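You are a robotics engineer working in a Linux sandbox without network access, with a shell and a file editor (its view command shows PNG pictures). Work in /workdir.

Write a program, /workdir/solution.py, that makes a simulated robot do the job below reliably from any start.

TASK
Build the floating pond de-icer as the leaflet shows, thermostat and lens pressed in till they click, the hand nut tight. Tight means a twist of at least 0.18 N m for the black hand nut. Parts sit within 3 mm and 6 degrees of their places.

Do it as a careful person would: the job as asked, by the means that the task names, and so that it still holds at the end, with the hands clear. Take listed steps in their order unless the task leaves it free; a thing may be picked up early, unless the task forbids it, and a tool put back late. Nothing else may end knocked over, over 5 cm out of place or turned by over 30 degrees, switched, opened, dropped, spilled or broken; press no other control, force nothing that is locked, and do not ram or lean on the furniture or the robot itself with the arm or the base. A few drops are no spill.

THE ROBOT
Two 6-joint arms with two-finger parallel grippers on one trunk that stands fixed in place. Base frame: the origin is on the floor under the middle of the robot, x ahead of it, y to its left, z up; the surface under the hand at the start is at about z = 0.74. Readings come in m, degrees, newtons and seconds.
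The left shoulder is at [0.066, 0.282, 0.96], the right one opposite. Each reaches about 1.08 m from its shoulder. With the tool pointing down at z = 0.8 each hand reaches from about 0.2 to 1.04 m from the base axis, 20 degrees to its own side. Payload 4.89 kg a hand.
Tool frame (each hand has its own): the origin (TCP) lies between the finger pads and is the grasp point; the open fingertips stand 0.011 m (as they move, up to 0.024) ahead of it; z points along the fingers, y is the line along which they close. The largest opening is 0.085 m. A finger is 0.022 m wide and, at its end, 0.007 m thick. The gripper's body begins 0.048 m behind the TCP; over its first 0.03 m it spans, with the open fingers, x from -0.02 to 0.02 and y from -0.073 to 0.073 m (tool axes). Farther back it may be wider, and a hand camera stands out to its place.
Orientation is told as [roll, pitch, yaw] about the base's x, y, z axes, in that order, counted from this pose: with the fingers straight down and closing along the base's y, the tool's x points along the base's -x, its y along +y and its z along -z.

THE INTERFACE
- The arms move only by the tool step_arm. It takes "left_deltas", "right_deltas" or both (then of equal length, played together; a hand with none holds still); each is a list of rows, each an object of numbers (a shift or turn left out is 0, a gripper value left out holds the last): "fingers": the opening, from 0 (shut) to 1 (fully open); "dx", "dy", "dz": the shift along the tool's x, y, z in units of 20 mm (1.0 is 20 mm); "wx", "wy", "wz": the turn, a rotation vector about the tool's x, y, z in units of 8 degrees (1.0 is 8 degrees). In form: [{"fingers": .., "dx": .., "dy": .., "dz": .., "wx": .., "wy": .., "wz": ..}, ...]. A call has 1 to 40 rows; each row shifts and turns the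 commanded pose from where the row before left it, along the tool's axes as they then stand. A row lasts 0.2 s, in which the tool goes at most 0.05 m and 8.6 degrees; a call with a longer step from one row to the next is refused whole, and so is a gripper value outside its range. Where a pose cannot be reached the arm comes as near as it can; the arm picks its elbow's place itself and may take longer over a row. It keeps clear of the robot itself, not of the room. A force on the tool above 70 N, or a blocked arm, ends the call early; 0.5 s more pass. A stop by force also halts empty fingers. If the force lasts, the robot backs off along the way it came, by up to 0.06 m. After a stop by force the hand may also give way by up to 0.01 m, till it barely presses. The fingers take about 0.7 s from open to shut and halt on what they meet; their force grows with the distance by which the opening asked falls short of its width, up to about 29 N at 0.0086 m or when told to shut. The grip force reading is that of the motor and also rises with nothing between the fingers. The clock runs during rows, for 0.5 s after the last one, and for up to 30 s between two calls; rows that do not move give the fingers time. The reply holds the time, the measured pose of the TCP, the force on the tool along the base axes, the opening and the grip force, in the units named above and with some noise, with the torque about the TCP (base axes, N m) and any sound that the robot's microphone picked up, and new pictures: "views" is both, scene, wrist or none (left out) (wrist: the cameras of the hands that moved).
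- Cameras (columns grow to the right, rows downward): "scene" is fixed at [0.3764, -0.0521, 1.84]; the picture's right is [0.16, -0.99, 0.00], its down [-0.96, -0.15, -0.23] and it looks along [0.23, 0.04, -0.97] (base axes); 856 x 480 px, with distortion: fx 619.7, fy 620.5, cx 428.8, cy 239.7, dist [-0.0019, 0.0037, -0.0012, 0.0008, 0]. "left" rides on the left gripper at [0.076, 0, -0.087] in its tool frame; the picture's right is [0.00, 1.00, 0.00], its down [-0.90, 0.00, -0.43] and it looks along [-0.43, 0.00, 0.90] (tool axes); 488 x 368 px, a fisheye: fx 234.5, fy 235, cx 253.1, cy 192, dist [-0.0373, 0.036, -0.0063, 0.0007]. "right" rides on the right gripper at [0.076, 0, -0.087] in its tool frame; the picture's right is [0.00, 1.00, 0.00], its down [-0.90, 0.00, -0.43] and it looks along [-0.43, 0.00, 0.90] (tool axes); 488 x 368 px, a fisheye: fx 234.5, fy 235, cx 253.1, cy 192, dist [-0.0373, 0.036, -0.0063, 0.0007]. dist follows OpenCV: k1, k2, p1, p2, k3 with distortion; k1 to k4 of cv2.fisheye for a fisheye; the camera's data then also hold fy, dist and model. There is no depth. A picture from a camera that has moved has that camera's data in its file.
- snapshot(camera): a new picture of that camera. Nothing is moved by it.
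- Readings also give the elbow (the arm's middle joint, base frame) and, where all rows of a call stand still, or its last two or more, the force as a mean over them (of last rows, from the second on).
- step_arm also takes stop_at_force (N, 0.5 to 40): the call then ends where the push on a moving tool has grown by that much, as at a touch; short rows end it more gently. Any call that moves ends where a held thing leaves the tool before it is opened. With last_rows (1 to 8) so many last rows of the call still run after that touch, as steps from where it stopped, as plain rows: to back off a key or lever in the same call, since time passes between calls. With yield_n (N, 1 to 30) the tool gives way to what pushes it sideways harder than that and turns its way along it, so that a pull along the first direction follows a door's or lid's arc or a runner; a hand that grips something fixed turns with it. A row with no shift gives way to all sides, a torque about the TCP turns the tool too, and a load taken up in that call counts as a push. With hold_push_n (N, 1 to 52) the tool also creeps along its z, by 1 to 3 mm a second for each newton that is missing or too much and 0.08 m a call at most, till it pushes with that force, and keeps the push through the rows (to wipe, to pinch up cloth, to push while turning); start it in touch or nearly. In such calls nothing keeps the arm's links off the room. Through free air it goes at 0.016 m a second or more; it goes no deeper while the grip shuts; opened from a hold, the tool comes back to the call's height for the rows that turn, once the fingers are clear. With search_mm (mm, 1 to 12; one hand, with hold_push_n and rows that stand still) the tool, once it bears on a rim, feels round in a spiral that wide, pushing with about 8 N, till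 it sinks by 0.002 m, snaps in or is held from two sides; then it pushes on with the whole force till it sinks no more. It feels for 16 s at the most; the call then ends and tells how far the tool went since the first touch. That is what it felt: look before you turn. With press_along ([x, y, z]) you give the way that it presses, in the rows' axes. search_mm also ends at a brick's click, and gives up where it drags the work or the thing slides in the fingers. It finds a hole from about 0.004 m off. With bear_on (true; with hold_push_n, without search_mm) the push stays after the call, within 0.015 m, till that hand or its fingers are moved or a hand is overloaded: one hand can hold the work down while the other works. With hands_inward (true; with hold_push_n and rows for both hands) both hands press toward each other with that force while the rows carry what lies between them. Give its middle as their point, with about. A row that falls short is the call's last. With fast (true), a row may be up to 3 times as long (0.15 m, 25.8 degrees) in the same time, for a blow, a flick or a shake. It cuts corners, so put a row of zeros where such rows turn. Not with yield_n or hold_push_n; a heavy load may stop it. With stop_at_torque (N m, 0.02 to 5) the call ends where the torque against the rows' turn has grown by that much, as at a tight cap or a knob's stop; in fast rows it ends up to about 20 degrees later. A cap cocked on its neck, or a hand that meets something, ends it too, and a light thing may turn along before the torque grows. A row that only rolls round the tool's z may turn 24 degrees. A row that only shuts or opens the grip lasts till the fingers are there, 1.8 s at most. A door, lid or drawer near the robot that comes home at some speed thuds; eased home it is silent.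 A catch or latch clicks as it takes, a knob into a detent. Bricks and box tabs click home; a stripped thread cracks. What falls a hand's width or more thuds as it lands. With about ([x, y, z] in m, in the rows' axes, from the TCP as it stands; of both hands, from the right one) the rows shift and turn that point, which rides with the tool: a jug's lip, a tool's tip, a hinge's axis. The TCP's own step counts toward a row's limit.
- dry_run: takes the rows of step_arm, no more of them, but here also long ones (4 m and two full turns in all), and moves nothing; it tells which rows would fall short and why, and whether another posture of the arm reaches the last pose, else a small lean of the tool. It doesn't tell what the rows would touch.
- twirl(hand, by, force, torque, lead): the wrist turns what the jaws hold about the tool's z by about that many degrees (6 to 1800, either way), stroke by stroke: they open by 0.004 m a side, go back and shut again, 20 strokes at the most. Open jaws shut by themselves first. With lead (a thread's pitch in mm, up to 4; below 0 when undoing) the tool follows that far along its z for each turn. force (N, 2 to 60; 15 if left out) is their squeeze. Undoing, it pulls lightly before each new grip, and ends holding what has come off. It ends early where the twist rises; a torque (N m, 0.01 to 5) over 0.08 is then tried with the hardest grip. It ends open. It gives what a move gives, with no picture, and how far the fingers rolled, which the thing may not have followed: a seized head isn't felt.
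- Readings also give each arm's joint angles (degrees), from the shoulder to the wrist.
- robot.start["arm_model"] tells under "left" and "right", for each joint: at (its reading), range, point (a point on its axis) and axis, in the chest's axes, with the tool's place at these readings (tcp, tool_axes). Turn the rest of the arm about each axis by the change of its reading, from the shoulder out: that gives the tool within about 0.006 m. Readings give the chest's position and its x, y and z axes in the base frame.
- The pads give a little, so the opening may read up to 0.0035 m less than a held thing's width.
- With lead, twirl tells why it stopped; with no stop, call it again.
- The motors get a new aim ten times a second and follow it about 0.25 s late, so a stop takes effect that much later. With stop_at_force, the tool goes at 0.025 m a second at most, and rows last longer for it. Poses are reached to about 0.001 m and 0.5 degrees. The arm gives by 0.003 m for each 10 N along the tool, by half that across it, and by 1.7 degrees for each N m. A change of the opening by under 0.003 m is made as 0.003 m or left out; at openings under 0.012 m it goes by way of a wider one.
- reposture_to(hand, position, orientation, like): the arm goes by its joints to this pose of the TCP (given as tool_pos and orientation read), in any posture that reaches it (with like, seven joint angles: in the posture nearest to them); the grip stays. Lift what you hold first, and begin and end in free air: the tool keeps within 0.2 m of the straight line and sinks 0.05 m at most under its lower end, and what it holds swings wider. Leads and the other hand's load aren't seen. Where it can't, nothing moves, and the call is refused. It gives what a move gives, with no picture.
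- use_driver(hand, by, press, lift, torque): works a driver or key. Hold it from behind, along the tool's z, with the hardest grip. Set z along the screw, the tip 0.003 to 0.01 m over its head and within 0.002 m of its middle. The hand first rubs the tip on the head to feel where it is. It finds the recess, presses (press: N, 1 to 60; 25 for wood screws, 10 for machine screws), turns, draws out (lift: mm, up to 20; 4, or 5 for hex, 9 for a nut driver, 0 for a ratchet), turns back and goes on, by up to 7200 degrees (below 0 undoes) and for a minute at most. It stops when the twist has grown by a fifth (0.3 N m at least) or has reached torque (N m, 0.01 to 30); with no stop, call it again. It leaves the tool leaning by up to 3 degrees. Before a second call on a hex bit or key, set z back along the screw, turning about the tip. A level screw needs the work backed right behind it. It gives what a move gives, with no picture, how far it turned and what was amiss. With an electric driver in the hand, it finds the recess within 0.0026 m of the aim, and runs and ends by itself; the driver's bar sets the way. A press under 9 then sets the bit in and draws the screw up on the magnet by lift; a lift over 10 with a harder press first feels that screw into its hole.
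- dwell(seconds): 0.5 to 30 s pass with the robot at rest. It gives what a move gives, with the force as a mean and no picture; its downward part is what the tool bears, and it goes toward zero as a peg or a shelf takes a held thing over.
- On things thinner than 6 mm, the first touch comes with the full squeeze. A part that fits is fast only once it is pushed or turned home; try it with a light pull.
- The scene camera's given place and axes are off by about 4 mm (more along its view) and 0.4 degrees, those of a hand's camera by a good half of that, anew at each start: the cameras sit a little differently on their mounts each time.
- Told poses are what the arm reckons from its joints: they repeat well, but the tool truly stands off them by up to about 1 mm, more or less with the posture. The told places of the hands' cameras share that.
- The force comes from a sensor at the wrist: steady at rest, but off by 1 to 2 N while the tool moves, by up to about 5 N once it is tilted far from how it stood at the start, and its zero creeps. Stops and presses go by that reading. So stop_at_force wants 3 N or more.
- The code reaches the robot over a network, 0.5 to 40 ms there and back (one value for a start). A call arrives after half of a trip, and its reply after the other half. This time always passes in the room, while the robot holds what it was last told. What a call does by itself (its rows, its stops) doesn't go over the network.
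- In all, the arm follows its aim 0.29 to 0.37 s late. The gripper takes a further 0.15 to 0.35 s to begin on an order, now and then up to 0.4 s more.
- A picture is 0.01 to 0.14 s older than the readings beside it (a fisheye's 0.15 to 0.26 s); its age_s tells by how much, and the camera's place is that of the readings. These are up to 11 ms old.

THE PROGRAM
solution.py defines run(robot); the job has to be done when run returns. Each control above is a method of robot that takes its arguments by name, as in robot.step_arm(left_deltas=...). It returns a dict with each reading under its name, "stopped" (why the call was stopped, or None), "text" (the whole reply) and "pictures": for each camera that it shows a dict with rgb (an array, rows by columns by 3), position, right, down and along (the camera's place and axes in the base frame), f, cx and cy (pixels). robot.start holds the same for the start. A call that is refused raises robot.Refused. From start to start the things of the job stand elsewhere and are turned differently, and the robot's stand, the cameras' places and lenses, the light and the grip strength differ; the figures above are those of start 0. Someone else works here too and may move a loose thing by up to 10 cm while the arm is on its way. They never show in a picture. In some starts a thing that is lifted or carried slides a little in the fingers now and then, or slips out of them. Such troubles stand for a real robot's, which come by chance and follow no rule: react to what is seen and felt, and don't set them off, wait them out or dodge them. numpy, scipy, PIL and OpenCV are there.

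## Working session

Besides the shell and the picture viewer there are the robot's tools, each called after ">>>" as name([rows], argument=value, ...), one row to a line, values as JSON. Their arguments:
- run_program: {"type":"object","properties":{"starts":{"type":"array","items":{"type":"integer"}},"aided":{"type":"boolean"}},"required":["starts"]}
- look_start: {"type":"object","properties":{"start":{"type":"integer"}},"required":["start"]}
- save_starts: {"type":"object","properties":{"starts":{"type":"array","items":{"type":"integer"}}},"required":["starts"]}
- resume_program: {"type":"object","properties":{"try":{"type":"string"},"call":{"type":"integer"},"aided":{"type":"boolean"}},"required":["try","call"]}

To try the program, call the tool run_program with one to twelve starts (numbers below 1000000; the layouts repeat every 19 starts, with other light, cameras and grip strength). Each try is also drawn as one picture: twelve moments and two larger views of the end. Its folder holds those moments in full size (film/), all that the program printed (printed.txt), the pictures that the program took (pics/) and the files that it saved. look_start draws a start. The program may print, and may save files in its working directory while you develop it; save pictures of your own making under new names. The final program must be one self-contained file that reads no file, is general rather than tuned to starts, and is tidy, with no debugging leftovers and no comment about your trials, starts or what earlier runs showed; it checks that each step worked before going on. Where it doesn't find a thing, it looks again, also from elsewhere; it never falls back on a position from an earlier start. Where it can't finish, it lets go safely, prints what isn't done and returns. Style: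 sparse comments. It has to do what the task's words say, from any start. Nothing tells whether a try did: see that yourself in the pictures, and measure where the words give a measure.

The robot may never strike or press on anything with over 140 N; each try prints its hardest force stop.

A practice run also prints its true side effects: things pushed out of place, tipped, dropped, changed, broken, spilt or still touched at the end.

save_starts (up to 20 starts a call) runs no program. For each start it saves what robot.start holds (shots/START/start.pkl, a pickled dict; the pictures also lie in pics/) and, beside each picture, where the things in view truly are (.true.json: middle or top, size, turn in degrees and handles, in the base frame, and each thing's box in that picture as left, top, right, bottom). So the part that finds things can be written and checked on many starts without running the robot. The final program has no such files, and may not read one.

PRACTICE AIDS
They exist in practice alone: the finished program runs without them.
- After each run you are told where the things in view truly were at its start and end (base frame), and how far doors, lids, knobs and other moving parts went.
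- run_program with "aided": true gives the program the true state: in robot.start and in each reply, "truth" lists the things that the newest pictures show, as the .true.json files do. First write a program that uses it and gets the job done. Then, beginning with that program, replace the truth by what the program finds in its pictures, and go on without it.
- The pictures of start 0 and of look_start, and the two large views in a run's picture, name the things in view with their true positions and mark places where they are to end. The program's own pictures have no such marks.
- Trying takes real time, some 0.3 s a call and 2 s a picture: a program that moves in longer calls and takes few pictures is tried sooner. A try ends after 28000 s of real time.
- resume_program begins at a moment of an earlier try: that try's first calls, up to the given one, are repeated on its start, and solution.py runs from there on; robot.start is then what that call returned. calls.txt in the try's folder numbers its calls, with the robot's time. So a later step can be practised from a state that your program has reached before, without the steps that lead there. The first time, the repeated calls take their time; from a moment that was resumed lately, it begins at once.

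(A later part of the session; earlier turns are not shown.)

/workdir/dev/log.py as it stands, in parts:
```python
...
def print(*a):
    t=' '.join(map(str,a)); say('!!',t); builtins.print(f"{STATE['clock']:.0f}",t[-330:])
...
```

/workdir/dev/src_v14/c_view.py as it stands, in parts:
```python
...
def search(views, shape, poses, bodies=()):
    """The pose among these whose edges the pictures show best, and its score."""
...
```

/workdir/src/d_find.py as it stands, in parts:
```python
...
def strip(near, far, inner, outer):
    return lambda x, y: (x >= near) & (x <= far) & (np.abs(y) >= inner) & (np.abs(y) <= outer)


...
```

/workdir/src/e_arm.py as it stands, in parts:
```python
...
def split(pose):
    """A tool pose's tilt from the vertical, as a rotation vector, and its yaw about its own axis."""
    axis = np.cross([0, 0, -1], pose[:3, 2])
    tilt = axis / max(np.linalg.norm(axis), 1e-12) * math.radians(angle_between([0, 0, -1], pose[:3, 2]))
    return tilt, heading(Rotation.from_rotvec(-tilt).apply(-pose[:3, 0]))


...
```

>>> run_program(starts=[48,49,50,51,52,53,54,55,56,65], aided=true)

```text
start 48: the program ran to its end; ended at 708 s after 316 calls; force stops 0; side effects: none; picture: runs/015_start48/film.png
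truly, at the start (base frame, m): slotted heater guard middle [0.593, 0.016, 0.79], turned 91.0 degrees; heating element middle [0.545, -0.173, 0.774], turned -86.0 degrees; ring float middle [0.529, 0.214, 0.759], turned -83.0 degrees; teal cover middle [0.717, -0.246, 0.748], turned -97.0 degrees; red thermostat middle [0.754, -0.016, 0.748], turned -180.0 degrees; black hand nut middle [0.661, -0.367, 0.749], turned -106.0 degrees; amber lens middle [0.811, 0.21, 0.748], turned 137.0 degrees; leaflet middle [0.949, 0.0, 0.873], turned -90.0 degrees
truly, at the end (base frame, m): slotted heater guard middle [0.564, 0.001, 0.79], turned -153.0 degrees; heating element middle [0.564, 0.001, 0.784], turned -153.0 degrees; ring float middle [0.564, 0.001, 0.79], turned -145.0 degrees; teal cover middle [0.564, 0.001, 0.817], turned -154.0 degrees; black hand nut middle [0.564, 0.001, 0.835], turned 170.0 degrees; amber lens middle [0.529, -0.006, 0.825], turned -94.0 degrees
END 708 s, cpu 18 calls 316 views 70

start 49: the program ran to its end; ended at 724 s after 321 calls; force stops 0; side effects: none; picture: runs/015_start49/film.png
truly, at the start (base frame, m): slotted heater guard middle [0.739, -0.078, 0.79], turned -91.0 degrees; heating element middle [0.599, -0.239, 0.774], turned 164.0 degrees; ring float middle [0.728, 0.136, 0.759], turned -114.0 degrees; teal cover middle [0.808, -0.241, 0.748], turned 75.0 degrees; red thermostat middle [0.673, -0.47, 0.748], turned -164.0 degrees; black hand nut middle [0.705, -0.422, 0.749], turned -20.0 degrees; amber lens middle [0.872, 0.269, 0.748], turned 84.0 degrees; leaflet middle [0.999, -0.1, 0.873], turned -90.0 degrees
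truly, at the end (base frame, m): slotted heater guard middle [0.538, -0.018, 0.79], turned -91.0 degrees; heating element middle [0.539, -0.018, 0.784], turned -91.0 degrees; ring float middle [0.539, -0.018, 0.79], turned -115.0 degrees; teal cover middle [0.539, -0.018, 0.817], turned -93.0 degrees; black hand nut middle [0.538, -0.018, 0.835], turned -40.0 degrees; amber lens middle [0.504, -0.016, 0.825], turned -151.0 degrees
END 724 s, cpu 18 calls 321 views 71

start 50: the program ran to its end; ended at 845 s after 405 calls; force stops 0; side effects: none; picture: runs/015_start50/film.png
truly, at the start (base frame, m): slotted heater guard middle [0.711, -0.009, 0.79], turned 156.0 degrees; heating element middle [0.661, -0.264, 0.774], turned -88.0 degrees; ring float middle [0.707, 0.225, 0.759], turned 71.0 degrees; teal cover middle [0.844, -0.41, 0.748], turned -86.0 degrees; red thermostat middle [0.671, -0.424, 0.748], turned 7.0 degrees; black hand nut middle [0.615, -0.453, 0.749], turned -148.0 degrees; amber lens middle [0.836, -0.003, 0.748], turned -160.0 degrees
truly, at the end (base frame, m): slotted heater guard middle [0.567, 0.0, 0.79], turned -96.0 degrees; heating element middle [0.567, 0.0, 0.784], turned -97.0 degrees; ring float middle [0.568, -0.001, 0.79], turned 67.0 degrees; teal cover middle [0.567, 0.0, 0.817], turned -99.0 degrees; black hand nut middle [0.567, 0.0, 0.835], turned -133.0 degrees; amber lens middle [0.533, 0.006, 0.825], turned 139.0 degrees
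167 Trying again: the right arm stopped: stopped in row 5 (right hand): the held thing left the tool; the commanded pose is now the measured one.
347 Trying again: the right arm stopped: stopped in row 4 (right hand): the held thing left the tool; the commanded pose is now the measured one.
449 Trying again: the cover does not go down.
END 845 s, cpu 20 calls 405 views 79

start 51: the program ran to its end; ended at 755 s after 339 calls; force stops 0; side effects: none; picture: runs/015_start51/film.png
truly, at the start (base frame, m): slotted heater guard middle [0.795, 0.005, 0.79], turned -86.0 degrees; heating element middle [0.714, -0.177, 0.774], turned -134.0 degrees; ring float middle [0.706, 0.225, 0.759], turned -73.0 degrees; teal cover middle [0.608, -0.345, 0.748], turned -178.0 degrees; red thermostat middle [0.912, -0.12, 0.748], turned -94.0 degrees; black hand nut middle [0.852, -0.378, 0.749], turned -44.0 degrees; amber lens middle [1.001, 0.229, 0.748], turned -173.0 degrees
truly, at the end (base frame, m): slotted heater guard middle [0.562, 0.001, 0.79], turned -96.0 degrees; heating element middle [0.563, 0.001, 0.784], turned -96.0 degrees; ring float middle [0.563, 0.0, 0.79], turned -80.0 degrees; teal cover middle [0.563, 0.001, 0.817], turned -98.0 degrees; black hand nut middle [0.562, 0.001, 0.835], turned -44.0 degrees; amber lens middle [0.528, 0.006, 0.825], turned -17.0 degrees
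620 Trying again: the left arm stopped: stopped in row 25 (left hand): the held thing left the tool; the commanded pose is now the measured one.
END 755 s, cpu 18 calls 339 views 73

start 52: the program ran to its end; ended at 1078 s after 569 calls; force stops 0; side effects: none; picture: runs/015_start52/film.png
truly, at the start (base frame, m): slotted heater guard middle [0.772, 0.107, 0.79], turned -85.0 degrees; heating element middle [0.64, -0.063, 0.774], turned -153.0 degrees; ring float middle [0.763, 0.334, 0.759], turned -140.0 degrees; teal cover middle [0.802, -0.084, 0.748], turned -85.0 degrees; red thermostat middle [0.899, 0.112, 0.748], turned -25.0 degrees; black hand nut middle [0.735, -0.214, 0.749], turned -15.0 degrees; amber lens middle [0.853, 0.548, 0.748], turned -151.0 degrees
truly, at the end (base frame, m): slotted heater guard middle [0.531, 0.1, 0.79], turned -98.0 degrees; heating element middle [0.532, 0.1, 0.784], turned -97.0 degrees; ring float middle [0.531, 0.101, 0.79], turned 179.0 degrees; teal cover middle [0.532, 0.1, 0.817], turned -97.0 degrees; black hand nut middle [0.531, 0.1, 0.835], turned -44.0 degrees; amber lens middle [0.497, 0.104, 0.825], turned -156.0 degrees
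289 Trying again: the float has moved.
393 Trying again: the float does not go down.
553 Trying again: the cover does not go down.
670 Trying again: the cover does not go down.
707 Trying again: the right arm stopped: stopped in row 16 (right hand): the held thing left the tool; the commanded pose is now the measured one.
END 1078 s, cpu 23 calls 569 views 94

start 53: the program ran to its end; ended at 1111 s after 584 calls; force stops 0; side effects: none; picture: runs/015_start53/film.png
truly, at the start (base frame, m): slotted heater guard middle [0.677, -0.061, 0.79], turned -82.0 degrees; heating element middle [0.506, -0.138, 0.774], turned -69.0 degrees; ring float middle [0.685, 0.156, 0.759], turned 175.0 degrees; teal cover middle [0.668, -0.31, 0.748], turned -128.0 degrees; red thermostat middle [0.792, 0.011, 0.748], turned 139.0 degrees; black hand nut middle [0.839, -0.327, 0.749], turned 172.0 degrees; amber lens middle [0.869, 0.2, 0.748], turned 14.0 degrees; leaflet middle [0.949, -0.05, 0.873], turned -90.0 degrees
truly, at the end (base frame, m): slotted heater guard middle [0.416, 0.057, 0.79], turned -92.0 degrees; heating element middle [0.417, 0.057, 0.784], turned -91.0 degrees; ring float middle [0.416, 0.058, 0.79], turned 172.0 degrees; teal cover middle [0.417, 0.057, 0.817], turned -91.0 degrees; black hand nut middle [0.416, 0.057, 0.835], turned 143.0 degrees; amber lens middle [0.382, 0.058, 0.825], turned -102.0 degrees
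187 Trying again: the element does not go down.
221 Trying again: the right arm stopped: stopped in row 13 (right hand): the held thing left the tool; the commanded pose is now the measured one.
519 Trying again: the float does not go down.
634 Trying again: the float does not go down.
757 Trying again: the right arm stopped: stopped in row 11 (right hand): the held thing left the tool; the commanded pose is now the measured one.
778 Trying again: the right arm stopped: stopped in row 7 (right hand): the held thing left the tool; the commanded pose is now the measured one.
END 1111 s, cpu 24 calls 584 views 97

start 54: the program ran to its end; ended at 702 s after 322 calls; force stops 0; side effects: none; picture: runs/015_start54/film.png
truly, at the start (base frame, m): slotted heater guard middle [0.623, -0.041, 0.79], turned -135.0 degrees; heating element middle [0.433, -0.027, 0.774], turned -95.0 degrees; ring float middle [0.508, 0.216, 0.759], turned -68.0 degrees; teal cover middle [0.745, -0.346, 0.748], turned 41.0 degrees; red thermostat middle [0.604, -0.192, 0.748], turned 25.0 degrees; black hand nut middle [0.528, -0.382, 0.749], turned 76.0 degrees; amber lens middle [0.75, 0.324, 0.748], turned 176.0 degrees; leaflet middle [0.899, 0.0, 0.873], turned -90.0 degrees
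truly, at the end (base frame, m): slotted heater guard middle [0.679, 0.056, 0.79], turned -86.0 degrees; heating element middle [0.68, 0.056, 0.784], turned -86.0 degrees; ring float middle [0.679, 0.056, 0.79], turned -63.0 degrees; teal cover middle [0.679, 0.056, 0.817], turned -86.0 degrees; black hand nut middle [0.679, 0.056, 0.835], turned 58.0 degrees; amber lens middle [0.644, 0.053, 0.825], turned -144.0 degrees
END 702 s, cpu 18 calls 322 views 72

start 55: the program ran to its end; ended at 689 s after 320 calls; force stops 0; side effects: none; picture: runs/015_start55/film.png
truly, at the start (base frame, m): slotted heater guard middle [0.814, 0.098, 0.79], turned -18.0 degrees; heating element middle [0.706, -0.109, 0.774], turned -52.0 degrees; ring float middle [0.779, 0.394, 0.759], turned 114.0 degrees; teal cover middle [0.905, -0.265, 0.748], turned -175.0 degrees; red thermostat middle [0.75, -0.22, 0.748], turned -71.0 degrees; black hand nut middle [0.832, -0.162, 0.749], turned -19.0 degrees; amber lens middle [0.676, 0.072, 0.748], turned 31.0 degrees
truly, at the end (base frame, m): slotted heater guard middle [0.541, 0.001, 0.79], turned -90.0 degrees; heating element middle [0.541, 0.001, 0.784], turned -90.0 degrees; ring float middle [0.541, 0.0, 0.79], turned 99.0 degrees; teal cover middle [0.541, 0.001, 0.817], turned -91.0 degrees; black hand nut middle [0.541, 0.001, 0.835], turned -39.0 degrees; amber lens middle [0.506, 0.002, 0.825], turned -139.0 degrees
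586 Trying again: the left arm stopped: stopped in row 6 (left hand): the held thing left the tool; the commanded pose is now the measured one.
END 689 s, cpu 17 calls 320 views 72

start 56: the program ran to its end; ended at 1160 s after 694 calls; force stops 0; side effects: di cover is still touched; picture: runs/015_start56/film.png
truly, at the start (base frame, m): slotted heater guard middle [0.714, -0.105, 0.79], turned -91.0 degrees; heating element middle [0.487, -0.195, 0.774], turned 78.0 degrees; ring float middle [0.622, 0.117, 0.759], turned -64.0 degrees; teal cover middle [0.752, -0.295, 0.748], turned -113.0 degrees; red thermostat middle [0.598, -0.453, 0.748], turned 34.0 degrees; black hand nut middle [0.535, -0.453, 0.749], turned 146.0 degrees; amber lens middle [0.77, 0.195, 0.748], turned -169.0 degrees; leaflet middle [0.94, 0.022, 0.873], turned -88.0 degrees
truly, at the end (base frame, m): slotted heater guard middle [0.321, 0.081, 0.79], turned -99.0 degrees; heating element middle [0.322, 0.081, 0.784], turned -99.0 degrees; ring float middle [0.321, 0.082, 0.79], turned -17.0 degrees; teal cover middle [0.4, -0.36, 0.957], turned -85.0 degrees; red thermostat middle [0.291, 0.086, 0.769], turned 47.0 degrees; black hand nut middle [0.535, -0.453, 0.749], turned 146.0 degrees; amber lens middle [0.77, 0.195, 0.748], turned -169.0 degrees
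52 Trying again: the right arm stopped: stopped in row 6 (right hand): the held thing left the tool; the commanded pose is now the measured one.
141 Trying again: the right arm stopped: stopped in row 16 (right hand): the held thing left the tool; the commanded pose is now the measured one.
248 Trying again: the element does not go down.
370 Trying again: the right arm stopped: stopped in row 14 (right hand): the held thing left the tool; the commanded pose is now the measured one.
397 Trying again: the right arm stopped: stopped in row 10 (right hand): the held thing left the tool; the commanded pose is now the measured one.
636 Trying again: the float does not go down.
801 Trying again: the cover does not go down.
809 Trying again: the right arm stopped: stopped in row 22 (right hand): the held thing left the tool; the commanded pose is now the measured one.
832 Trying again: the right arm stopped: stopped in row 15 (right hand): the held thing left the tool; the commanded pose is now the measured one.
932 Trying again: the cover does not go down.
1048 Trying again: the cover does not go down.
1054 Trying again: the right arm stopped: stopped in row 15 (right hand): the held thing left the tool; the commanded pose is now the measured one.
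1155 Trying again: the cover does not go down.
1155 Not done: a step keeps failing.
END 1160 s, cpu 32 calls 694 views 104

start 65: the program ran to its end; ended at 653 s after 300 calls; force stops 0; side effects: none; picture: runs/015_start65/film.png
truly, at the start (base frame, m): slotted heater guard middle [0.687, -0.082, 0.79], turned -170.0 degrees; heating element middle [0.725, -0.265, 0.774], turned -78.0 degrees; ring float middle [0.754, 0.115, 0.759], turned -178.0 degrees; teal cover middle [0.87, -0.3, 0.748], turned -105.0 degrees; red thermostat middle [0.576, -0.284, 0.748], turned 25.0 degrees; black hand nut middle [0.856, -0.443, 0.749], turned 70.0 degrees; amber lens middle [0.703, 0.263, 0.748], turned 29.0 degrees
truly, at the end (base frame, m): slotted heater guard middle [0.561, -0.022, 0.79], turned -93.0 degrees; heating element middle [0.562, -0.022, 0.784], turned -92.0 degrees; ring float middle [0.561, -0.022, 0.79], turned -166.0 degrees; teal cover middle [0.562, -0.023, 0.817], turned -90.0 degrees; black hand nut middle [0.561, -0.022, 0.835], turned 52.0 degrees; amber lens middle [0.527, -0.023, 0.825], turned -74.0 degrees
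END 653 s, cpu 17 calls 300 views 66
```

```bash
cd /workdir && f=runs/015_start56/trace.txt; awk '$1>35 && $1<480' $f | grep -v -e 'stop_at_force' | cut -c1-175 | sed 's/the held thing left the tool; the commanded pose is now the measured one/LEFT/'
```

```text
   37.2   v5 fit guard (709.1,-106.2,-0.0) yaw -0.8 tilt 0.0 m 0.43 moved 1.4  | true (714,-105,50) yaw -1 tilt 0
   37.2   corr [ 0.77  1.69 -6.13 -0.47  0.1  -0.05] (713.1,-105.1,-0.0) yaw 0.1 tilt 0.0
   37.2 relocate #19 right guard
   37.2 pick #19 right guard 
   41.5   v9 fit guard (712.9,-105.4,-0.0) yaw 0.3 tilt 0.0 m 0.69 moved 0.3  | true (714,-105,50) yaw -1 tilt 0
   45.8   v10 fit guard (713.0,-104.8,-0.0) yaw 0.5 tilt 0.0 m 0.67 moved 0.6  | true (714,-105,50) yaw -1 tilt 0
   50.3   picked (713.0,-104.7,108.4) yaw 15.6 tilt 0.2 w 0.0099
   50.3 put #27 right (420.0,0.0,-0.0) yaw -0.0 tilt 0.0
   52.0    >> #28 right {} r6 LEFT [] z 106.6 F [0.7, 0.3, -0.5] Tz 0.0 w 0.0
   52.0 !! Trying again: the right arm stopped: stopped in row 6 (right hand): LEFT.
   52.0 recover #28
   55.6 set_out #30
   62.1   v12 fit guard (696.3,-91.6,0.0) yaw -1.3 tilt 0.0 m 0.70 moved 0.8  | true (697,-92,50) yaw -2 tilt 0
   62.1 relocate #34 right guard
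   62.1 pick #34 right guard 
   65.8   v13 fit guard (696.4,-92.1,0.0) yaw -0.8 tilt 0.0 m 0.70 moved 0.5  | true (697,-92,50) yaw -2 tilt 0
   70.1   v14 fit guard (696.3,-91.7,0.0) yaw -0.5 tilt 0.0 m 0.71 moved 0.4  | true (697,-92,50) yaw -2 tilt 0
   74.6   picked (696.5,-92.2,108.3) yaw 14.7 tilt 0.0 w 0.0099
   74.6 put #42 right (420.0,0.0,0.0) yaw 0.0 tilt 0.0
   85.6 settle_in #46
   94.3   v15 fit guard (424.0,-1.1,-0.0) yaw 0.2 tilt 0.0 m 0.46 moved 2.2  | true (421,0,50) yaw -1 tilt 0
   94.3 calibrate #49 left (424.0,-1.1,-0.0) yaw 0.2 tilt 0.0
  110.6   v16 fit guard (425.0,-1.7,-0.0) yaw -1.5 tilt 0.0 m 0.41 moved 1.1  | true (421,0,50) yaw -1 tilt 0
  110.6   corr [ 1.58 -1.66 -6.77 -0.03 -0.03  0.03] (421.3,0.0,-0.0) yaw -1.2 tilt 0.0
  110.6 mount #57 element
  119.4   v20 fit element (486.5,-194.8,-0.0) yaw 168.1 tilt 0.0 m 0.90 moved 0.6  | true (487,-195,34) yaw 168 tilt 0
  119.4 pick #60 right element 
  127.7   v21 fit element (486.8,-194.6,0.0) yaw 168.0 tilt 0.0 m 0.85 moved 0.3  | true (487,-195,34) yaw 168 tilt 0
  131.8   v22 fit element (486.9,-194.9,0.0) yaw 168.0 tilt 0.0 m 0.75 moved 0.3  | true (487,-195,34) yaw 168 tilt 0
  136.9   picked (456.0,-188.8,86.2) yaw 168.1 tilt 0.2 w 0.0179
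  136.9 find_work #68 right guard 0.097
  140.7    >> #69 right {} r16 LEFT ['heard: thud'] z 204.9 F [0.9, -0.3, -0.8] Tz -0.01 w 0.0
  140.7 !! Trying again: the right arm stopped: stopped in row 16 (right hand): LEFT.
  140.7 recover #69
  143.2 mount #71 element
  149.8   v23 fit element (503.5,-180.8,0.0) yaw 132.2 tilt 0.0 m 0.84 moved 0.6  | true (504,-181,34) yaw 132 tilt 0
  149.8 pick #73 right element 
  157.0   v24 fit element (503.7,-180.9,0.0) yaw 132.2 tilt 0.0 m 0.83 moved 0.2  | true (504,-181,34) yaw 132 tilt 0
  161.2   v25 fit element (503.8,-180.6,0.0) yaw 132.2 tilt 0.0 m 0.74 moved 0.4  | true (504,-181,34) yaw 132 tilt 0
  166.3   picked (481.7,-156.5,88.1) yaw 132.3 tilt 0.1 w 0.0179
  166.3 find_work #81 right guard 0.097
  173.8   v26 fit guard (420.7,0.9,-0.0) yaw -1.6 tilt 0.0 m 0.69 moved 1.1  | true (421,0,50) yaw -1 tilt 0
  173.8   v26 hold element [-2.6, -0.0, -0.0, -0.0, -0.0, 0.7] (494.4,-1.2,107.4) yaw -2.2 tilt 0.0  | true (499,-1,121) yaw -2 tilt 0
  178.4   lowered gap 97.6
  178.4   v27 hold element [-2.4, -0.3, 0.0, -0.0, -0.0, 0.2] (423.9,1.1,107.5) yaw -1.9 tilt 0.3  | true (429,1,119) yaw -1 tilt 4
  178.4   v27 fit guard (421.3,1.3,-0.0) yaw -2.2 tilt 0.0 m 0.17 moved 0.7  | true (374,1,50) yaw -1 tilt 0
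  247.9 !! Trying again: the element does not go down.
  247.9 recover #138
  251.6 put #140 right (500.0,-230.0,0.0) yaw 0.5 tilt 0.1
  263.4 mount #145 element
  265.6   v28 fit element (502.2,-230.8,0.0) yaw 2.0 tilt 0.0 m 0.90 moved 1.1  | true (503,-231,34) yaw 2 tilt 0
  265.6 pick #147 right element 
  268.6   v29 fit element (502.4,-230.7,0.0) yaw 1.9 tilt 0.0 m 0.86 moved 0.3  | true (503,-231,34) yaw 2 tilt 0
  272.8   v30 fit element (502.3,-230.8,0.0) yaw 2.0 tilt 0.0 m 0.75 moved 0.2  | true (503,-231,34) yaw 2 tilt 0
  277.2   picked (535.0,-230.0,87.5) yaw 2.0 tilt 0.1 w 0.0179
  277.2 find_work #155 right guard 0.097
  282.3   v31 fit guard (416.2,6.3,-0.0) yaw 2.6 tilt 0.0 m 0.15 moved 7.0  | true (362,1,50) yaw -1 tilt 0
  282.3   v31 fit guard (418.4,-5.6,-0.0) yaw 167.2 tilt 0.0 m 0.12 moved 2.6  | true (362,1,50) yaw -1 tilt 0
  286.7   v32 fit guard (361.4,1.4,0.0) yaw -0.1 tilt 0.0 m 0.69 moved 1.4  | true (362,1,50) yaw -1 tilt 0
  286.7   v32 hold element [-0.2, 0.7, -0.0, -0.0, 0.0, -0.2] (431.1,1.3,106.9) yaw -1.5 tilt 0.1  | true (432,1,141) yaw -2 tilt 0
  291.3   lowered gap 96.9
  291.3   v33 hold element [-0.2, -0.0, -0.0, 0.0, 0.0, -0.1] (361.7,1.0,106.9) yaw -0.0 tilt 0.2  | true (362,1,141) yaw 0 tilt 0
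  291.3   v33 fit guard (361.9,1.2,0.0) yaw -0.9 tilt 0.0 m 0.68 moved 0.5  | true (362,1,50) yaw -1 tilt 0
  301.4   lowered gap 12.3
  301.4   v34 hold element [0.2, -0.4, -0.0, 0.0, 0.0, 0.0] (361.7,1.3,22.3) yaw -1.1 tilt 0.3  | true (362,1,57) yaw -1 tilt 0
  301.4   v34 fit guard (362.0,1.4,0.0) yaw -0.3 tilt 0.0 m 0.48 moved 0.2  | true (362,1,50) yaw -1 tilt 0
  305.1   lowered gap -0.0
  309.1 mount #170 thermostat
  315.4   v35 plug thermostat (597.3,-452.9,8.0) yaw 36.2 tilt 90.0 q 1.28 lead 129.0  | true (598,-453,8) yaw 34 tilt 90
  318.6   v36 plug thermostat (596.8,-452.5,8.0) yaw 35.0 tilt 90.0 q 1.31 lead 126.3  | true (598,-453,8) yaw 34 tilt 90
  318.6 relocate #174 right thermostat
  318.6 pick #174 right thermostat 
  324.9   v37 study thermostat (597.7,-453.2,8.0) yaw 35.0 tilt 90.0 doubt -189.0  | true (598,-453,8) yaw 34 tilt 90
  329.0   v38 study thermostat (597.2,-453.3,8.0) yaw 35.5 tilt 90.0 doubt -104.1  | true (598,-453,8) yaw 34 tilt 90
  333.4   picked (609.9,-444.4,44.0) yaw 35.1 tilt 55.1 w 0.016
  333.4 put #182 right (596.8,-452.5,12.5) yaw 80.0 tilt 0.0
  350.6   v39 plug thermostat (595.9,-453.0,12.5) yaw 0.0 tilt 0.0 q 0.95 lead 243.0  | true (596,-453,12) yaw -10 tilt 0
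  353.7   v40 plug thermostat (595.0,-453.0,12.5) yaw 0.0 tilt 0.0 q 1.00 lead 312.5  | true (596,-453,12) yaw -10 tilt 0
  353.7 pick #190 right thermostat 
  357.7   v41 study thermostat (596.0,-453.2,12.5) yaw 0.0 tilt 0.0 doubt -231.1  | true (596,-453,12) yaw -10 tilt 0
  361.9   v42 study thermostat (596.4,-453.3,12.5) yaw 0.0 tilt 0.0 doubt -221.3  | true (596,-453,12) yaw -10 tilt 0
  366.3   picked (596.0,-453.4,57.8) yaw -14.9 tilt 0.2 w 0.016
  366.3 find_work #198 right element 0.0906
  369.6    >> #199 right {} r14 LEFT ['heard: thud'] z 135.6 F [0.5, 0.2, -0.3] Tz 0.01 w 0.0
  369.6 !! Trying again: the right arm stopped: stopped in row 14 (right hand): LEFT.
  369.6 recover #199
  372.3 mount #201 thermostat
  377.1   v44 plug thermostat (502.3,-302.4,8.0) yaw 144.0 tilt 90.0 q 1.27 lead 124.4  | true (503,-302,8) yaw -126 tilt 90
  380.3   v45 plug thermostat (502.0,-302.0,8.0) yaw 145.0 tilt 90.0 q 1.28 lead 120.4  | true (503,-302,8) yaw -126 tilt 90
  380.3 relocate #207 right thermostat
  380.3 pick #207 right thermostat 
  385.9   v46 study thermostat (502.3,-301.9,8.0) yaw 145.0 tilt 90.0 doubt -186.5  | true (503,-302,8) yaw -126 tilt 90
  390.1   v47 study thermostat (502.8,-301.9,8.0) yaw 144.5 tilt 90.0 doubt -220.3  | true (503,-302,8) yaw -126 tilt 90
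  394.5   picked (502.6,-302.6,46.6) yaw -35.4 tilt 0.1 w 0.016
  394.5 put #215 right (500.0,-230.0,8.0) yaw -45.0 tilt 90.0
  397.0    >> #216 right {} r10 LEFT [] z 45.6 F [0.9, -0.3, -0.7] Tz 0.01 w 0.0
  397.0 !! Trying again: the right arm stopped: stopped in row 10 (right hand): LEFT.
  397.0 recover #216
  401.5 mount #218 thermostat
  405.1   v48 plug thermostat (509.3,-287.6,8.0) yaw -176.2 tilt 90.0 q 1.26 lead 125.4  | true (510,-287,8) yaw -86 tilt 90
  408.3   v49 plug thermostat (508.9,-286.9,8.0) yaw -177.0 tilt 90.0 q 1.25 lead 115.3  | true (510,-287,8) yaw -86 tilt 90
  408.3 relocate #222 right thermostat
  408.3 pick #222 right thermostat 
  413.4   v50 study thermostat (509.5,-287.4,8.0) yaw -178.5 tilt 90.0 doubt -197.7  | true (510,-287,8) yaw -86 tilt 90
  417.6   v51 study thermostat (509.4,-287.1,8.0) yaw -176.5 tilt 90.0 doubt -221.4  | true (510,-287,8) yaw -86 tilt 90
  422.0   picked (509.6,-287.2,46.5) yaw 3.6 tilt 0.4 w 0.0156
  422.0 put #230 right (500.0,-230.0,8.0) yaw -45.0 tilt 90.0
  441.2   v52 plug thermostat (500.9,-228.3,8.0) yaw -45.0 tilt 90.0 q 1.33 lead 137.0  | true (501,-228,8) yaw 45 tilt 90
  444.3   v53 plug thermostat (500.4,-227.8,8.0) yaw -43.8 tilt 90.0 q 1.28 lead 118.7  | true (501,-228,8) yaw 45 tilt 90
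  444.3 relocate #238 right thermostat
  444.3 pick #238 right thermostat 
  450.8   v54 study thermostat (500.8,-228.1,8.0) yaw -46.8 tilt 90.0 doubt -172.9  | true (501,-228,8) yaw 45 tilt 90
  455.0   v55 study thermostat (500.4,-227.7,8.0) yaw -41.8 tilt 90.0 doubt -137.8  | true (501,-228,8) yaw 45 tilt 90
  459.4   picked (512.3,-238.5,45.1) yaw -41.9 tilt 55.1 w 0.0156
  459.4 put #246 right (500.4,-227.8,12.5) yaw -43.8 tilt 0.0
  475.5   v56 plug thermostat (500.2,-227.5,12.5) yaw 0.0 tilt 0.0 q 0.95 lead 259.6  | true (500,-228,12) yaw 146 tilt 0
  478.6   v57 plug thermostat (499.2,-227.4,12.5) yaw 0.0 tilt 0.0 q 0.99 lead 321.3  | true (500,-228,12) yaw 146 tilt 0
  478.6 pick #254 right thermostat 
```

View /workdir/runs/015_start56/film.png

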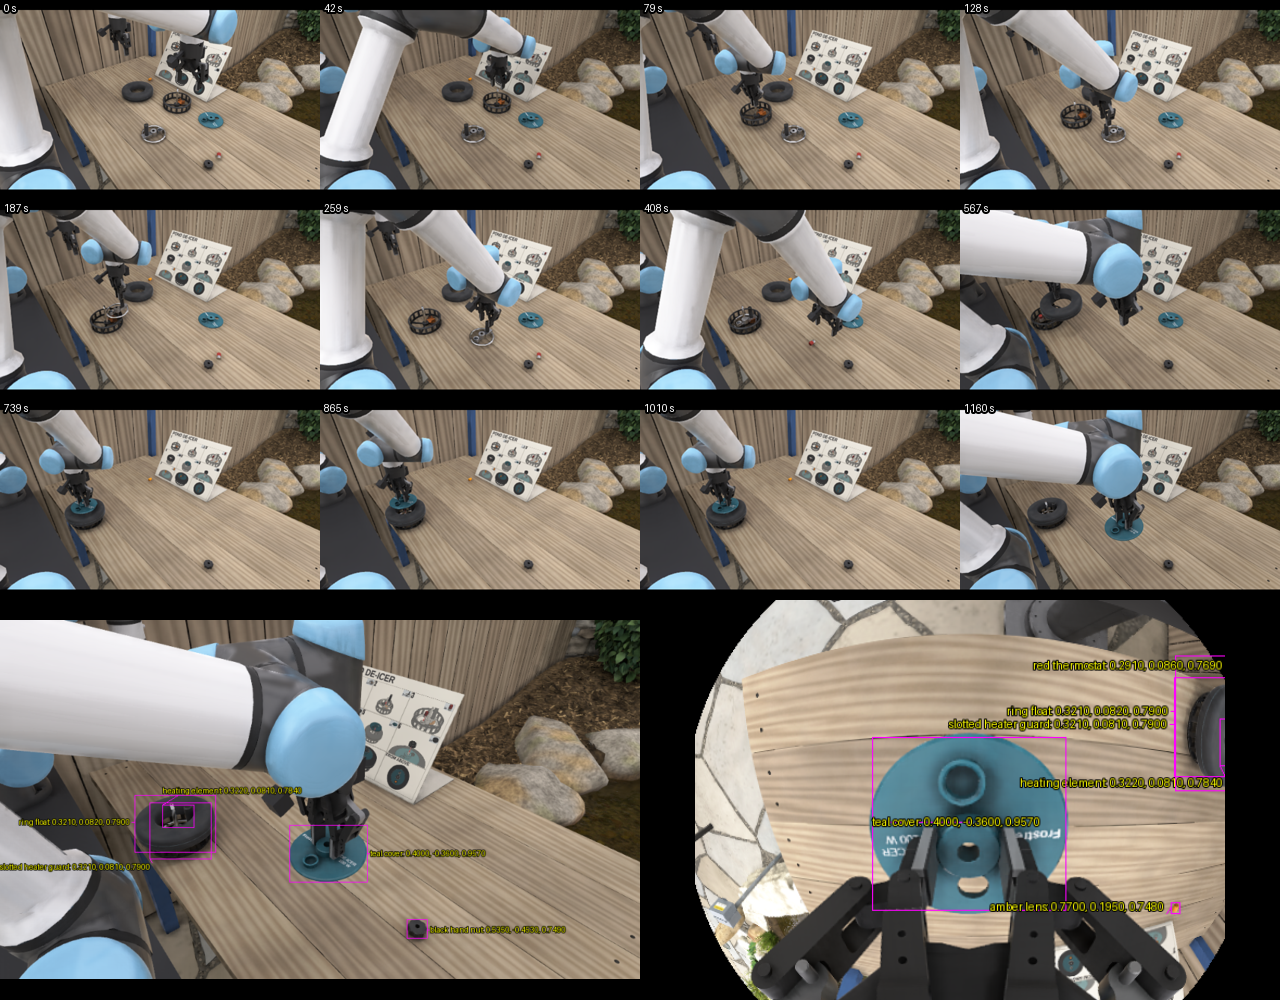

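```bash
cd /workdir && cat > dev/slides.py <<'E'
import sys,glob,re,numpy as np
RISE=dict(element=34.3,float=19,cover=8.4,nut=9.3,thermostat=0,lens=0,guard=50)
for r in sys.argv[1:]:
  for d in sorted(glob.glob(f'/workdir/runs/{int(r):03d}_*')):
    tag=d.split('/')[-1].replace('_start',':').lstrip('0'); last=''; picks=0
    for l in open(d+'/trace.txt'):
        w=l.split()
        if len(w)>4 and w[1]=='pick': last=w[4]; picks+=1
        if len(w)>2 and w[1]=='picked': t0=float(w[0])
        m=re.search(r'v(\d+) hold (\w+) (?:\[.*\] )?\(([-\d.]+),([-\d.]+),([-\d.]+)\) yaw ([-\d.]+) tilt ([\d.]+).*true \(([-\d]+),([-\d]+),([-\d]+)\) yaw ([-\d]+) tilt (\d+)',l)
        if m:
            e=np.array([float(m[k]) for k in (8,9,10)])-[float(m[k]) for k in (3,4,5)]-[0,0,RISE[m[2]]]
            if abs(e[2])>1.8 or np.hypot(*e[:2])>3 or int(m[12])>1: print(tag,w[0],'v'+m[1],m[2],'SLID',np.round(e,1),'tilt',m[12],'dt %.0f'%(float(w[0])-t0))
        if 'left the tool' in l and '>>' in l: print(tag,w[0],last,'SLIP dt %.1f'%(float(w[0])-t0),re.search(r' r\d+',l)[0],l[l.index('['):].strip()[:40])
    print(tag,'picks',picks)
E
python3 dev/slides.py 15
```

```text
15:48 picks 11
15:49 picks 11
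15:50 167.4 thermostat SLIP dt 1.5  r5 [] z 55.0 F [-0.1, 1.1, -0.2] Tz 0.07 w 
15:50 346.8 cover SLIP dt 1.3  r4 [] z 105.7 F [0.4, 0.7, -0.2] Tz -0.01 w
15:50 picks 13
15:51 619.6 lens SLIP dt 5.6  r25 ['heard: thud'] z 145.3 F [0.4, -0.9, 0.
15:51 picks 12
15:52 320.5 v44 float SLID [ 1.5  0.9 -4.3] tilt 0 dt 11
15:52 706.6 cover SLIP dt 3.7  r16 ['heard: thud'] z 159.7 F [-0.1, -0.3, 0
15:52 picks 16
15:53 113.1 v19 element SLID [  5.5   0.4 -21.7] tilt 0 dt 5
15:53 117.6 v20 element SLID [  4.8  -0.1 -22.2] tilt 3 dt 9
15:53 221.0 element SLIP dt 3.2  r13 ['heard: thud'] z 204.8 F [-0.4, -0.1, 0
15:53 561.6 v56 float SLID [-0.9  0.4 -4.9] tilt 1 dt 10
15:53 757.4 nut SLIP dt 2.6  r11 ['heard: thud'] z 145.7 F [0.6, 0.2, 0.5
15:53 778.2 nut SLIP dt 1.8  r7 [] z 142.7 F [0.3, 0.3, 0.4] Tz 0.0 w 0.
15:53 picks 17
15:54 picks 11
15:55 586.0 lens SLIP dt 1.5  r6 [] z 151.4 F [0.5, -0.4, -0.4] Tz -0.02 
15:55 picks 11
15:56 52.0 guard SLIP dt 1.7  r6 [] z 106.6 F [0.7, 0.3, -0.5] Tz 0.0 w 0
15:56 140.7 element SLIP dt 3.8  r16 ['heard: thud'] z 204.9 F [0.9, -0.3, -0
15:56 173.8 v26 element SLID [  4.6   0.2 -20.7] tilt 0 dt 8
15:56 178.4 v27 element SLID [  5.1  -0.1 -22.8] tilt 4 dt 12
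15:56 369.6 thermostat SLIP dt 3.3  r14 ['heard: thud'] z 135.6 F [0.5, 0.2, -0.
15:56 397.0 thermostat SLIP dt 2.5  r10 [] z 45.6 F [0.9, -0.3, -0.7] Tz 0.01 w 
15:56 564.6 v67 float SLID [  2.1   1.3 -13.2] tilt 10 dt 5
15:56 569.5 v68 float SLID [  1.8   1.4 -13.1] tilt 8 dt 10
15:56 808.9 cover SLIP dt 88.5  r22 ['heard: thud'] z 85.1 F [-0.4, 0.2, -0.
15:56 832.4 cover SLIP dt 3.4  r15 ['heard: thud'] z 160.3 F [-0.7, -0.2, -
15:56 1054.5 cover SLIP dt 86.0  r15 ['heard: thud'] z 161.0 F [-0.4, 1.0, -0
15:56 picks 18
15:65 198.5 v30 thermostat SLID [-3.2 -0.9  0.2] tilt 0 dt 5
15:65 picks 10
```

```bash
cd /workdir && f=runs/015_start56/trace.txt; awk '$1>536 && $1<880' $f | grep -v -e 'stop_at_force' | cut -c1-170 | sed 's/the held thing left the tool; the commanded pose is now the measured one/LEFT/'; grep -A14 ' screw' runs/015_start48/trace.txt | cut -c1-170; grep -B3 -A6 'float has moved' runs/015_start52/trace.txt | cut -c1-170
```

```text
  546.7   v64 fit float (622.8,117.4,-0.0) yaw 0.0 tilt 0.0 m 0.79 moved 4.8  | true (622,117,19) yaw 26 tilt 0
  546.7 pick #284 left float 
  550.1   v65 fit float (623.0,116.7,0.0) yaw 0.0 tilt 0.0 m 0.64 moved 0.7  | true (622,117,19) yaw 26 tilt 0
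  554.3   v66 fit float (622.5,116.3,0.0) yaw 0.0 tilt 0.0 m 0.58 moved 0.7  | true (622,117,19) yaw 26 tilt 0
  559.3   picked (639.9,179.5,54.8) yaw -14.9 tilt 0.1 w 0.0452
  559.3 find_work #292 left guard 0.076
  564.6   v67 fit guard (362.3,2.7,0.0) yaw -1.0 tilt 0.0 m 0.57 moved 1.7  | true (362,2,50) yaw -1 tilt 0
  564.6   v67 hold float [-0.5, 0.0, 0.0, -0.0, -0.0, -0.0] (430.9,-109.3,107.2) yaw 14.8 tilt 0.3  | true (433,-108,113) yaw 43 tilt 10
  569.5   lowered gap 75.1
  569.5   v68 hold float [0.9, -0.0, 0.0, 0.0, 0.0, -0.0] (361.2,2.6,106.1) yaw 13.9 tilt 0.0  | true (363,4,112) yaw 42 tilt 8
  636.1 !! Trying again: the float does not go down.
  636.1 recover #349
  638.1 put #350 left (540.0,150.0,0.0) yaw 14.0 tilt 0.1
  653.0 mount #356 float
  656.1   v69 fit float (539.8,150.2,-0.0) yaw 0.0 tilt 0.0 m 0.71 moved 4.2  | true (540,150,19) yaw 40 tilt 0
  656.1 pick #358 left float 
  659.7   v70 fit float (540.3,149.4,0.0) yaw 0.0 tilt 0.0 m 0.63 moved 0.9  | true (540,150,19) yaw 40 tilt 0
  663.8   v71 fit float (539.7,149.1,0.0) yaw 0.0 tilt 0.0 m 0.60 moved 0.7  | true (540,150,19) yaw 40 tilt 0
  668.9   picked (556.6,212.4,54.4) yaw -15.0 tilt 0.1 w 0.0452
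  668.9 find_work #366 left guard 0.076
  674.2   v72 fit guard (366.9,0.5,0.0) yaw 1.5 tilt 0.0 m 0.07 moved 5.2  | true (310,84,50) yaw -9 tilt 0
  674.2   v72 fit guard (367.2,8.3,0.0) yaw 132.8 tilt 0.0 m 0.14 moved 2.7  | true (310,84,50) yaw -9 tilt 0
  678.3   v73 fit guard (312.0,92.3,0.0) yaw 1.9 tilt 0.0 m 0.29 moved 6.7  | true (310,84,50) yaw -9 tilt 0
  678.3   v73 fit guard (310.2,84.9,0.0) yaw 19.7 tilt 0.0 m 0.47 moved 3.9  | true (310,84,50) yaw -9 tilt 0
  678.3   v73 hold float [-0.2, -0.0, -0.0, 0.0, 0.0, -0.0] (375.5,-16.4,107.8) yaw 14.0 tilt 0.1  | true (375,-16,126) yaw 53 tilt 1
  684.0   lowered gap 75.0
  684.0   v74 hold float [0.6, -0.0, -0.0, 0.0, 0.0, -0.0] (309.7,84.6,106.0) yaw 34.8 tilt 0.2  | true (309,85,124) yaw 74 tilt 1
  693.8   lowered gap 1.2
  698.1 mount #378 cover
  707.0   v75 fit cover (750.9,-294.4,-0.0) yaw -23.0 tilt 0.0 m 0.87 moved 1.0  | true (752,-295,8) yaw -23 tilt 0
  707.0 pick #381 right cover 
  711.3   v76 fit cover (751.3,-294.7,0.0) yaw -23.4 tilt 0.0 m 0.88 moved 0.5  | true (752,-295,8) yaw -23 tilt 0
  715.5   v77 fit cover (751.4,-294.1,0.0) yaw -23.5 tilt 0.0 m 0.60 moved 0.6  | true (752,-295,8) yaw -23 tilt 0
  720.4   picked (751.3,-295.4,49.8) yaw -23.5 tilt 0.1 w 0.0338
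  720.4 find_work #389 right element 0.03829999999999999
  727.5   v78 fit element (309.3,83.8,10.0) yaw 25.4 tilt 0.0 m 0.49 moved 1.3  | true (310,84,44) yaw -9 tilt 0
  727.5   v78 hold cover [0.4, -0.8, -0.0, 0.0, -0.0, -0.0] (376.3,109.3,106.5) yaw 19.8 tilt 0.2  | true (377,109,115) yaw 20 tilt 0
  732.0   lowered gap 37.4
  732.0   v79 hold cover [-0.3, 0.3, -0.0, 0.0, -0.0, 0.1] (309.9,84.2,106.1) yaw 25.4 tilt 0.4  | true (310,84,115) yaw 25 tilt 0
  736.3   lowered gap 14.2
  736.3   v80 hold cover [0.5, 0.2, -0.0, 0.0, -0.0, -0.1] (309.5,83.9,82.9) yaw 25.5 tilt 0.2  | true (310,84,92) yaw 25 tilt 0
  800.7 !! Trying again: the cover does not go down.
  800.7 recover #449
  804.0 put #451 right (500.0,-230.0,0.0) yaw 27.4 tilt 0.2
  808.9    >> #452 right {} r22 LEFT ['heard: thud'] z 85.1 F [-0.4, 0.2, -0.5] Tz 0.01 w 0.0137
  808.9 !! Trying again: the right arm stopped: stopped in row 22 (right hand): LEFT.
  808.9 recover #452
  812.7 mount #454 cover
  816.4   v81 fit cover (501.6,-230.4,-0.0) yaw 27.6 tilt 0.0 m 0.89 moved 0.6  | true (502,-231,8) yaw 28 tilt 0
  816.4 pick #456 right cover 
  820.5   v82 fit cover (501.8,-230.4,-0.0) yaw 27.8 tilt 0.0 m 0.91 moved 0.2  | true (502,-231,8) yaw 28 tilt 0
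  824.7   v83 fit cover (501.7,-230.1,-0.0) yaw 27.7 tilt 0.0 m 0.70 moved 0.3  | true (502,-231,8) yaw 28 tilt 0
  829.0   picked (501.9,-230.3,49.8) yaw 27.7 tilt 0.1 w 0.0338
  829.0 find_work #464 right element 0.03829999999999999
  832.4    >> #465 right {} r15 LEFT ['heard: thud'] z 160.3 F [-0.7, -0.2, -1.3] Tz -0.01 w 0.0
  832.4 !! Trying again: the right arm stopped: stopped in row 15 (right hand): LEFT.
  832.4 recover #465
  834.9 mount #467 cover
  840.7   v85 fit cover (460.8,-122.5,-0.0) yaw 27.0 tilt 0.0 m 0.84 moved 1.0  | true (462,-123,8) yaw 27 tilt 0
  840.7 pick #471 right cover 
  845.2   v86 fit cover (460.9,-122.5,-0.0) yaw 27.1 tilt 0.0 m 0.88 moved 0.2  | true (462,-123,8) yaw 27 tilt 0
  849.4   v87 fit cover (461.1,-122.2,0.0) yaw 27.1 tilt 0.0 m 0.68 moved 0.2  | true (462,-123,8) yaw 27 tilt 0
  853.8   picked (461.0,-122.5,50.3) yaw 27.0 tilt 0.0 w 0.0338
  853.8 find_work #479 right element 0.03829999999999999
  858.9   v88 fit element (312.3,83.0,10.0) yaw 27.3 tilt 0.0 m 0.57 moved 3.1  | true (313,83,44) yaw -9 tilt 0
  858.9   v88 hold cover [0.4, 0.4, -0.0, 0.0, -0.0, 0.0] (372.1,114.5,106.7) yaw 25.5 tilt 0.1  | true (373,114,115) yaw 25 tilt 0
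  863.4   lowered gap 37.7
  863.4   v89 hold cover [-0.2, -0.0, -0.0, -0.0, -0.0, -0.1] (312.2,82.8,106.4) yaw 27.2 tilt 0.4  | true (313,83,115) yaw 27 tilt 0
  867.7   lowered gap 13.9
  867.7   v90 hold cover [0.3, 0.2, -0.0, 0.0, -0.0, 0.0] (312.3,83.0,82.6) yaw 27.2 tilt 0.2  | true (313,83,91) yaw 27 tilt 0
  400.8 screw #191
  400.8 find_work #191 right cover 0.16
  403.0   v53 fit cover (563.1,0.9,68.7) yaw -0.1 tilt 0.0 m 0.77 moved 0.7  | true (563,1,77) yaw 0 tilt 0
  518.5    >> #234 right {'stop_at_torque': 0.1} r9 ok [] z 117.2 F [0.3, 0.0, 0.5] Tz -0.12 w 0.0336
  522.0 tighten #236
  522.0 find_work #236 right cover 0.16
  526.1   v54 fit cover (563.6,1.2,68.7) yaw 5.8 tilt 0.0 m 0.61 moved 0.6  | true (564,1,77) yaw -64 tilt 0
  534.7    >> #240 left {'stop_at_force': 4} r10 ok [] z 93.7 F [0.5, -2.3, 2.6] Tz -0.01 w 0.0
  550.7    >> #247 right {'stop_at_torque': 0.28} r7 ok [] z 116.4 F [0.6, 0.5, -0.3] Tz -0.12 w 0.0327
  558.8 mount #251 lens
  568.7   v55 plug lens (812.5,208.8,8.0) yaw 135.5 tilt 90.0 q 0.98 lead 0.4  | true (811,210,8) yaw 137 tilt 90
  574.6   v56 plug lens (812.2,208.8,8.0) yaw 138.0 tilt 90.0 q 0.99 lead 5.0  | true (811,210,8) yaw 137 tilt 90
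  574.6 relocate #256 left lens
  574.6 pick #256 left lens 
  582.8   v57 study lens (813.1,208.2,8.0) yaw 138.5 tilt 90.0 doubt 0.0  | true (811,210,8) yaw 137 tilt 90
  281.8 pick #129 left float 
  285.3   v38 fit float (762.5,332.0,0.0) yaw -0.0 tilt 0.0 m 0.49 moved 0.9  | true (763,334,19) yaw -50 tilt 0
  289.4   v39 fit float (763.6,331.9,0.0) yaw -0.0 tilt 0.0 m 0.25 moved 1.1  | true (763,334,19) yaw -50 tilt 0
  289.4 !! Trying again: the float has moved.
  289.4 recover #134
  294.2 mount #136 float
  297.2   v40 fit float (762.5,333.0,0.0) yaw -0.0 tilt 0.0 m 0.80 moved 7.8  | true (763,334,19) yaw -50 tilt 0
  297.2 pick #138 left float 
  300.6   v41 fit float (762.6,332.4,0.0) yaw -0.0 tilt 0.0 m 0.54 moved 0.6  | true (763,334,19) yaw -50 tilt 0
  304.8   v42 fit float (763.0,330.7,0.0) yaw -0.0 tilt 0.0 m 0.47 moved 1.7  | true (763,334,19) yaw -50 tilt 0
```

```bash
cd /workdir && python3 dev/ov.py 530 15:52/38,39,44 15:56/66,67,73 && python3 dev/stats.py 15 | cut -c1-190
```

```text
fit cover err                n= 57 med   1.12 best   0.20 worst 1.79@15:50/46 1.78@15:50/47 1.63@15:55/40 1.63@15:50/42
fit cover m                  n= 57 med   0.86 best   0.93 worst 0.48@15:49/45 0.60@15:56/77 0.66@15:53/64 0.66@15:55/41
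fit cover work err           n= 63 med   0.86 best   0.14 worst 1.96@15:54/69 1.87@15:54/70 1.68@15:52/93 1.62@15:49/52
fit cover work m             n= 63 med   0.73 best   0.91 worst 0.43@15:48/67 0.44@15:52/92 0.47@15:54/71 0.48@15:54/70
fit element err              n= 42 med   0.86 best   0.14 worst 1.53@15:49/18 1.42@15:53/27 1.39@15:52/17 1.36@15:49/16
fit element m                n= 42 med   0.83 best   0.92 worst 0.67@15:52/18 0.69@15:50/18 0.70@15:53/27 0.71@15:51/18
fit element work err         n= 46 med   0.79 best   0.14 worst 2.40@15:65/31 1.87@15:49/46 1.63@15:52/53 1.61@15:50/54
fit element work m           n= 46 med   0.73 best   0.84 worst 0.44@15:56/94 0.46@15:56/101 0.49@15:56/78 0.57@15:49/35
fit float err                n= 45 med   1.28 best   0.10 worst 3.30@15:52/42 3.22@15:49/40 2.94@15:48/39 2.59@15:53/59
fit float m                  n= 45 med   0.71 best   0.87 worst 0.25@15:52/39 0.46@15:52/46 0.47@15:52/42 0.49@15:52/38
fit guard err                n= 63 med   1.55 best   0.10 worst 5.04@15:56/5 4.84@15:53/5 4.67@15:53/4 4.60@15:51/11
fit guard m                  n= 63 med   0.67 best   0.77 worst 0.32@15:54/12 0.34@15:54/13 0.41@15:56/16 0.43@15:56/5
fit guard work err           n= 55 med   1.06 best   0.10 worst 101.04@15:56/72 94.88@15:56/72 57.75@15:53/28 56.78@15:56/31
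fit guard work m             n= 55 med   0.62 best   0.76 worst 0.07@15:56/72 0.12@15:53/28 0.12@15:56/31 0.14@15:56/72
fit nut err                  n= 33 med   1.06 best   0.45 worst 1.84@15:50/59 1.75@15:50/57 1.64@15:49/51 1.50@15:49/50
fit nut m                    n= 33 med   0.70 best   0.87 worst 0.48@15:49/51 0.48@15:53/74 0.48@15:55/47 0.54@15:53/77
gap cover                    n=  9 med   0.40 best   0.20 worst 1.10@15:51 0.60@15:52 0.40@15:49 0.40@15:53
gap element                  n= 10 med   0.15 best  -0.00 worst 0.40@15:54 0.40@15:55 0.30@15:51 0.20@15:52
gap float                    n= 10 med   0.60 best  -0.10 worst 1.20@15:49 1.20@15:56 1.00@15:52 0.80@15:65
gap lens                     n=  9 med   1.60 best   0.40 worst 2.80@15:55 1.90@15:53 1.70@15:52 1.60@15:49
gap nut                      n=  9 med   7.40 best   7.10 worst 7.70@15:49 7.70@15:54 7.70@15:65 7.60@15:51
gap thermostat               n= 10 med   0.95 best   0.70 worst 1.20@15:49 1.00@15:48 1.00@15:50 1.00@15:53
hold cover err               n= 48 med   0.89 best   0.22 worst 1.80@15:53/67 1.63@15:49/46 1.58@15:65/43 1.53@15:65/41
hold element err             n= 34 med   0.97 best   0.10 worst 5.51@15:53/19 5.10@15:56/27 4.80@15:53/20 4.60@15:56/26
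hold float err               n= 28 med   1.06 best   0.10 worst 2.69@15:52/43 2.47@15:56/67 2.28@15:56/68 2.27@15:54/41
hold lens err                n= 18 med   1.46 best   0.10 worst 2.73@15:48/67 2.55@15:48/68 2.25@15:53/94 2.20@15:65/63
hold nut err                 n= 18 med   0.98 best   0.22 worst 1.92@15:49/53 1.82@15:65/48 1.61@15:65/47 1.53@15:55/49
hold thermostat err          n= 20 med   1.70 best   0.85 worst 3.32@15:65/30 2.22@15:55/32 2.02@15:49/35 2.00@15:49/34
plug lens err                n= 57 med   1.20 best   0.10 worst 2.38@15:52/88 2.24@15:54/66 2.22@15:51/66 2.21@15:51/67
plug lens lead               n= 13 med   2.60 best   7.30 worst 0.10@15:65/59 0.40@15:49/65 0.40@15:55/57 0.50@15:48/63
plug lens lead lying         n= 36 med   4.10 best   6.30 worst 0.30@15:51/55 0.40@15:48/55 1.20@15:54/57 2.10@15:50/64
plug lens q                  n= 57 med   0.98 best   1.00 worst 0.87@15:65/56 0.95@15:51/59 0.96@15:54/65 0.97@15:50/68
plug thermostat err          n= 62 med   0.97 best   0.10 worst 3.89@15:52/23 2.02@15:55/23 1.70@15:50/31 1.70@15:53/41
plug thermostat lead         n= 22 med 290.30 best 328.10 worst 243.00@15:56/39 243.60@15:65/26 246.20@15:54/31 250.00@15:49/30
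plug thermostat lead lying   n= 40 med 124.90 best 166.30 worst 107.50@15:48/23 115.00@15:55/24 115.30@15:56/49 117.80@15:54/24
plug thermostat q            n= 62 med   1.27 best   1.36 worst 0.94@15:54/31 0.94@15:65/26 0.95@15:49/30 0.95@15:56/39
study lens err               n= 58 med   1.11 best   0.22 worst 2.83@15:48/58 2.77@15:48/57 2.06@15:50/66 2.01@15:50/67
study thermostat err         n= 62 med   1.25 best   0.14 worst 2.61@15:50/24 2.52@15:55/25 2.39@15:50/28 2.39@15:53/39
```

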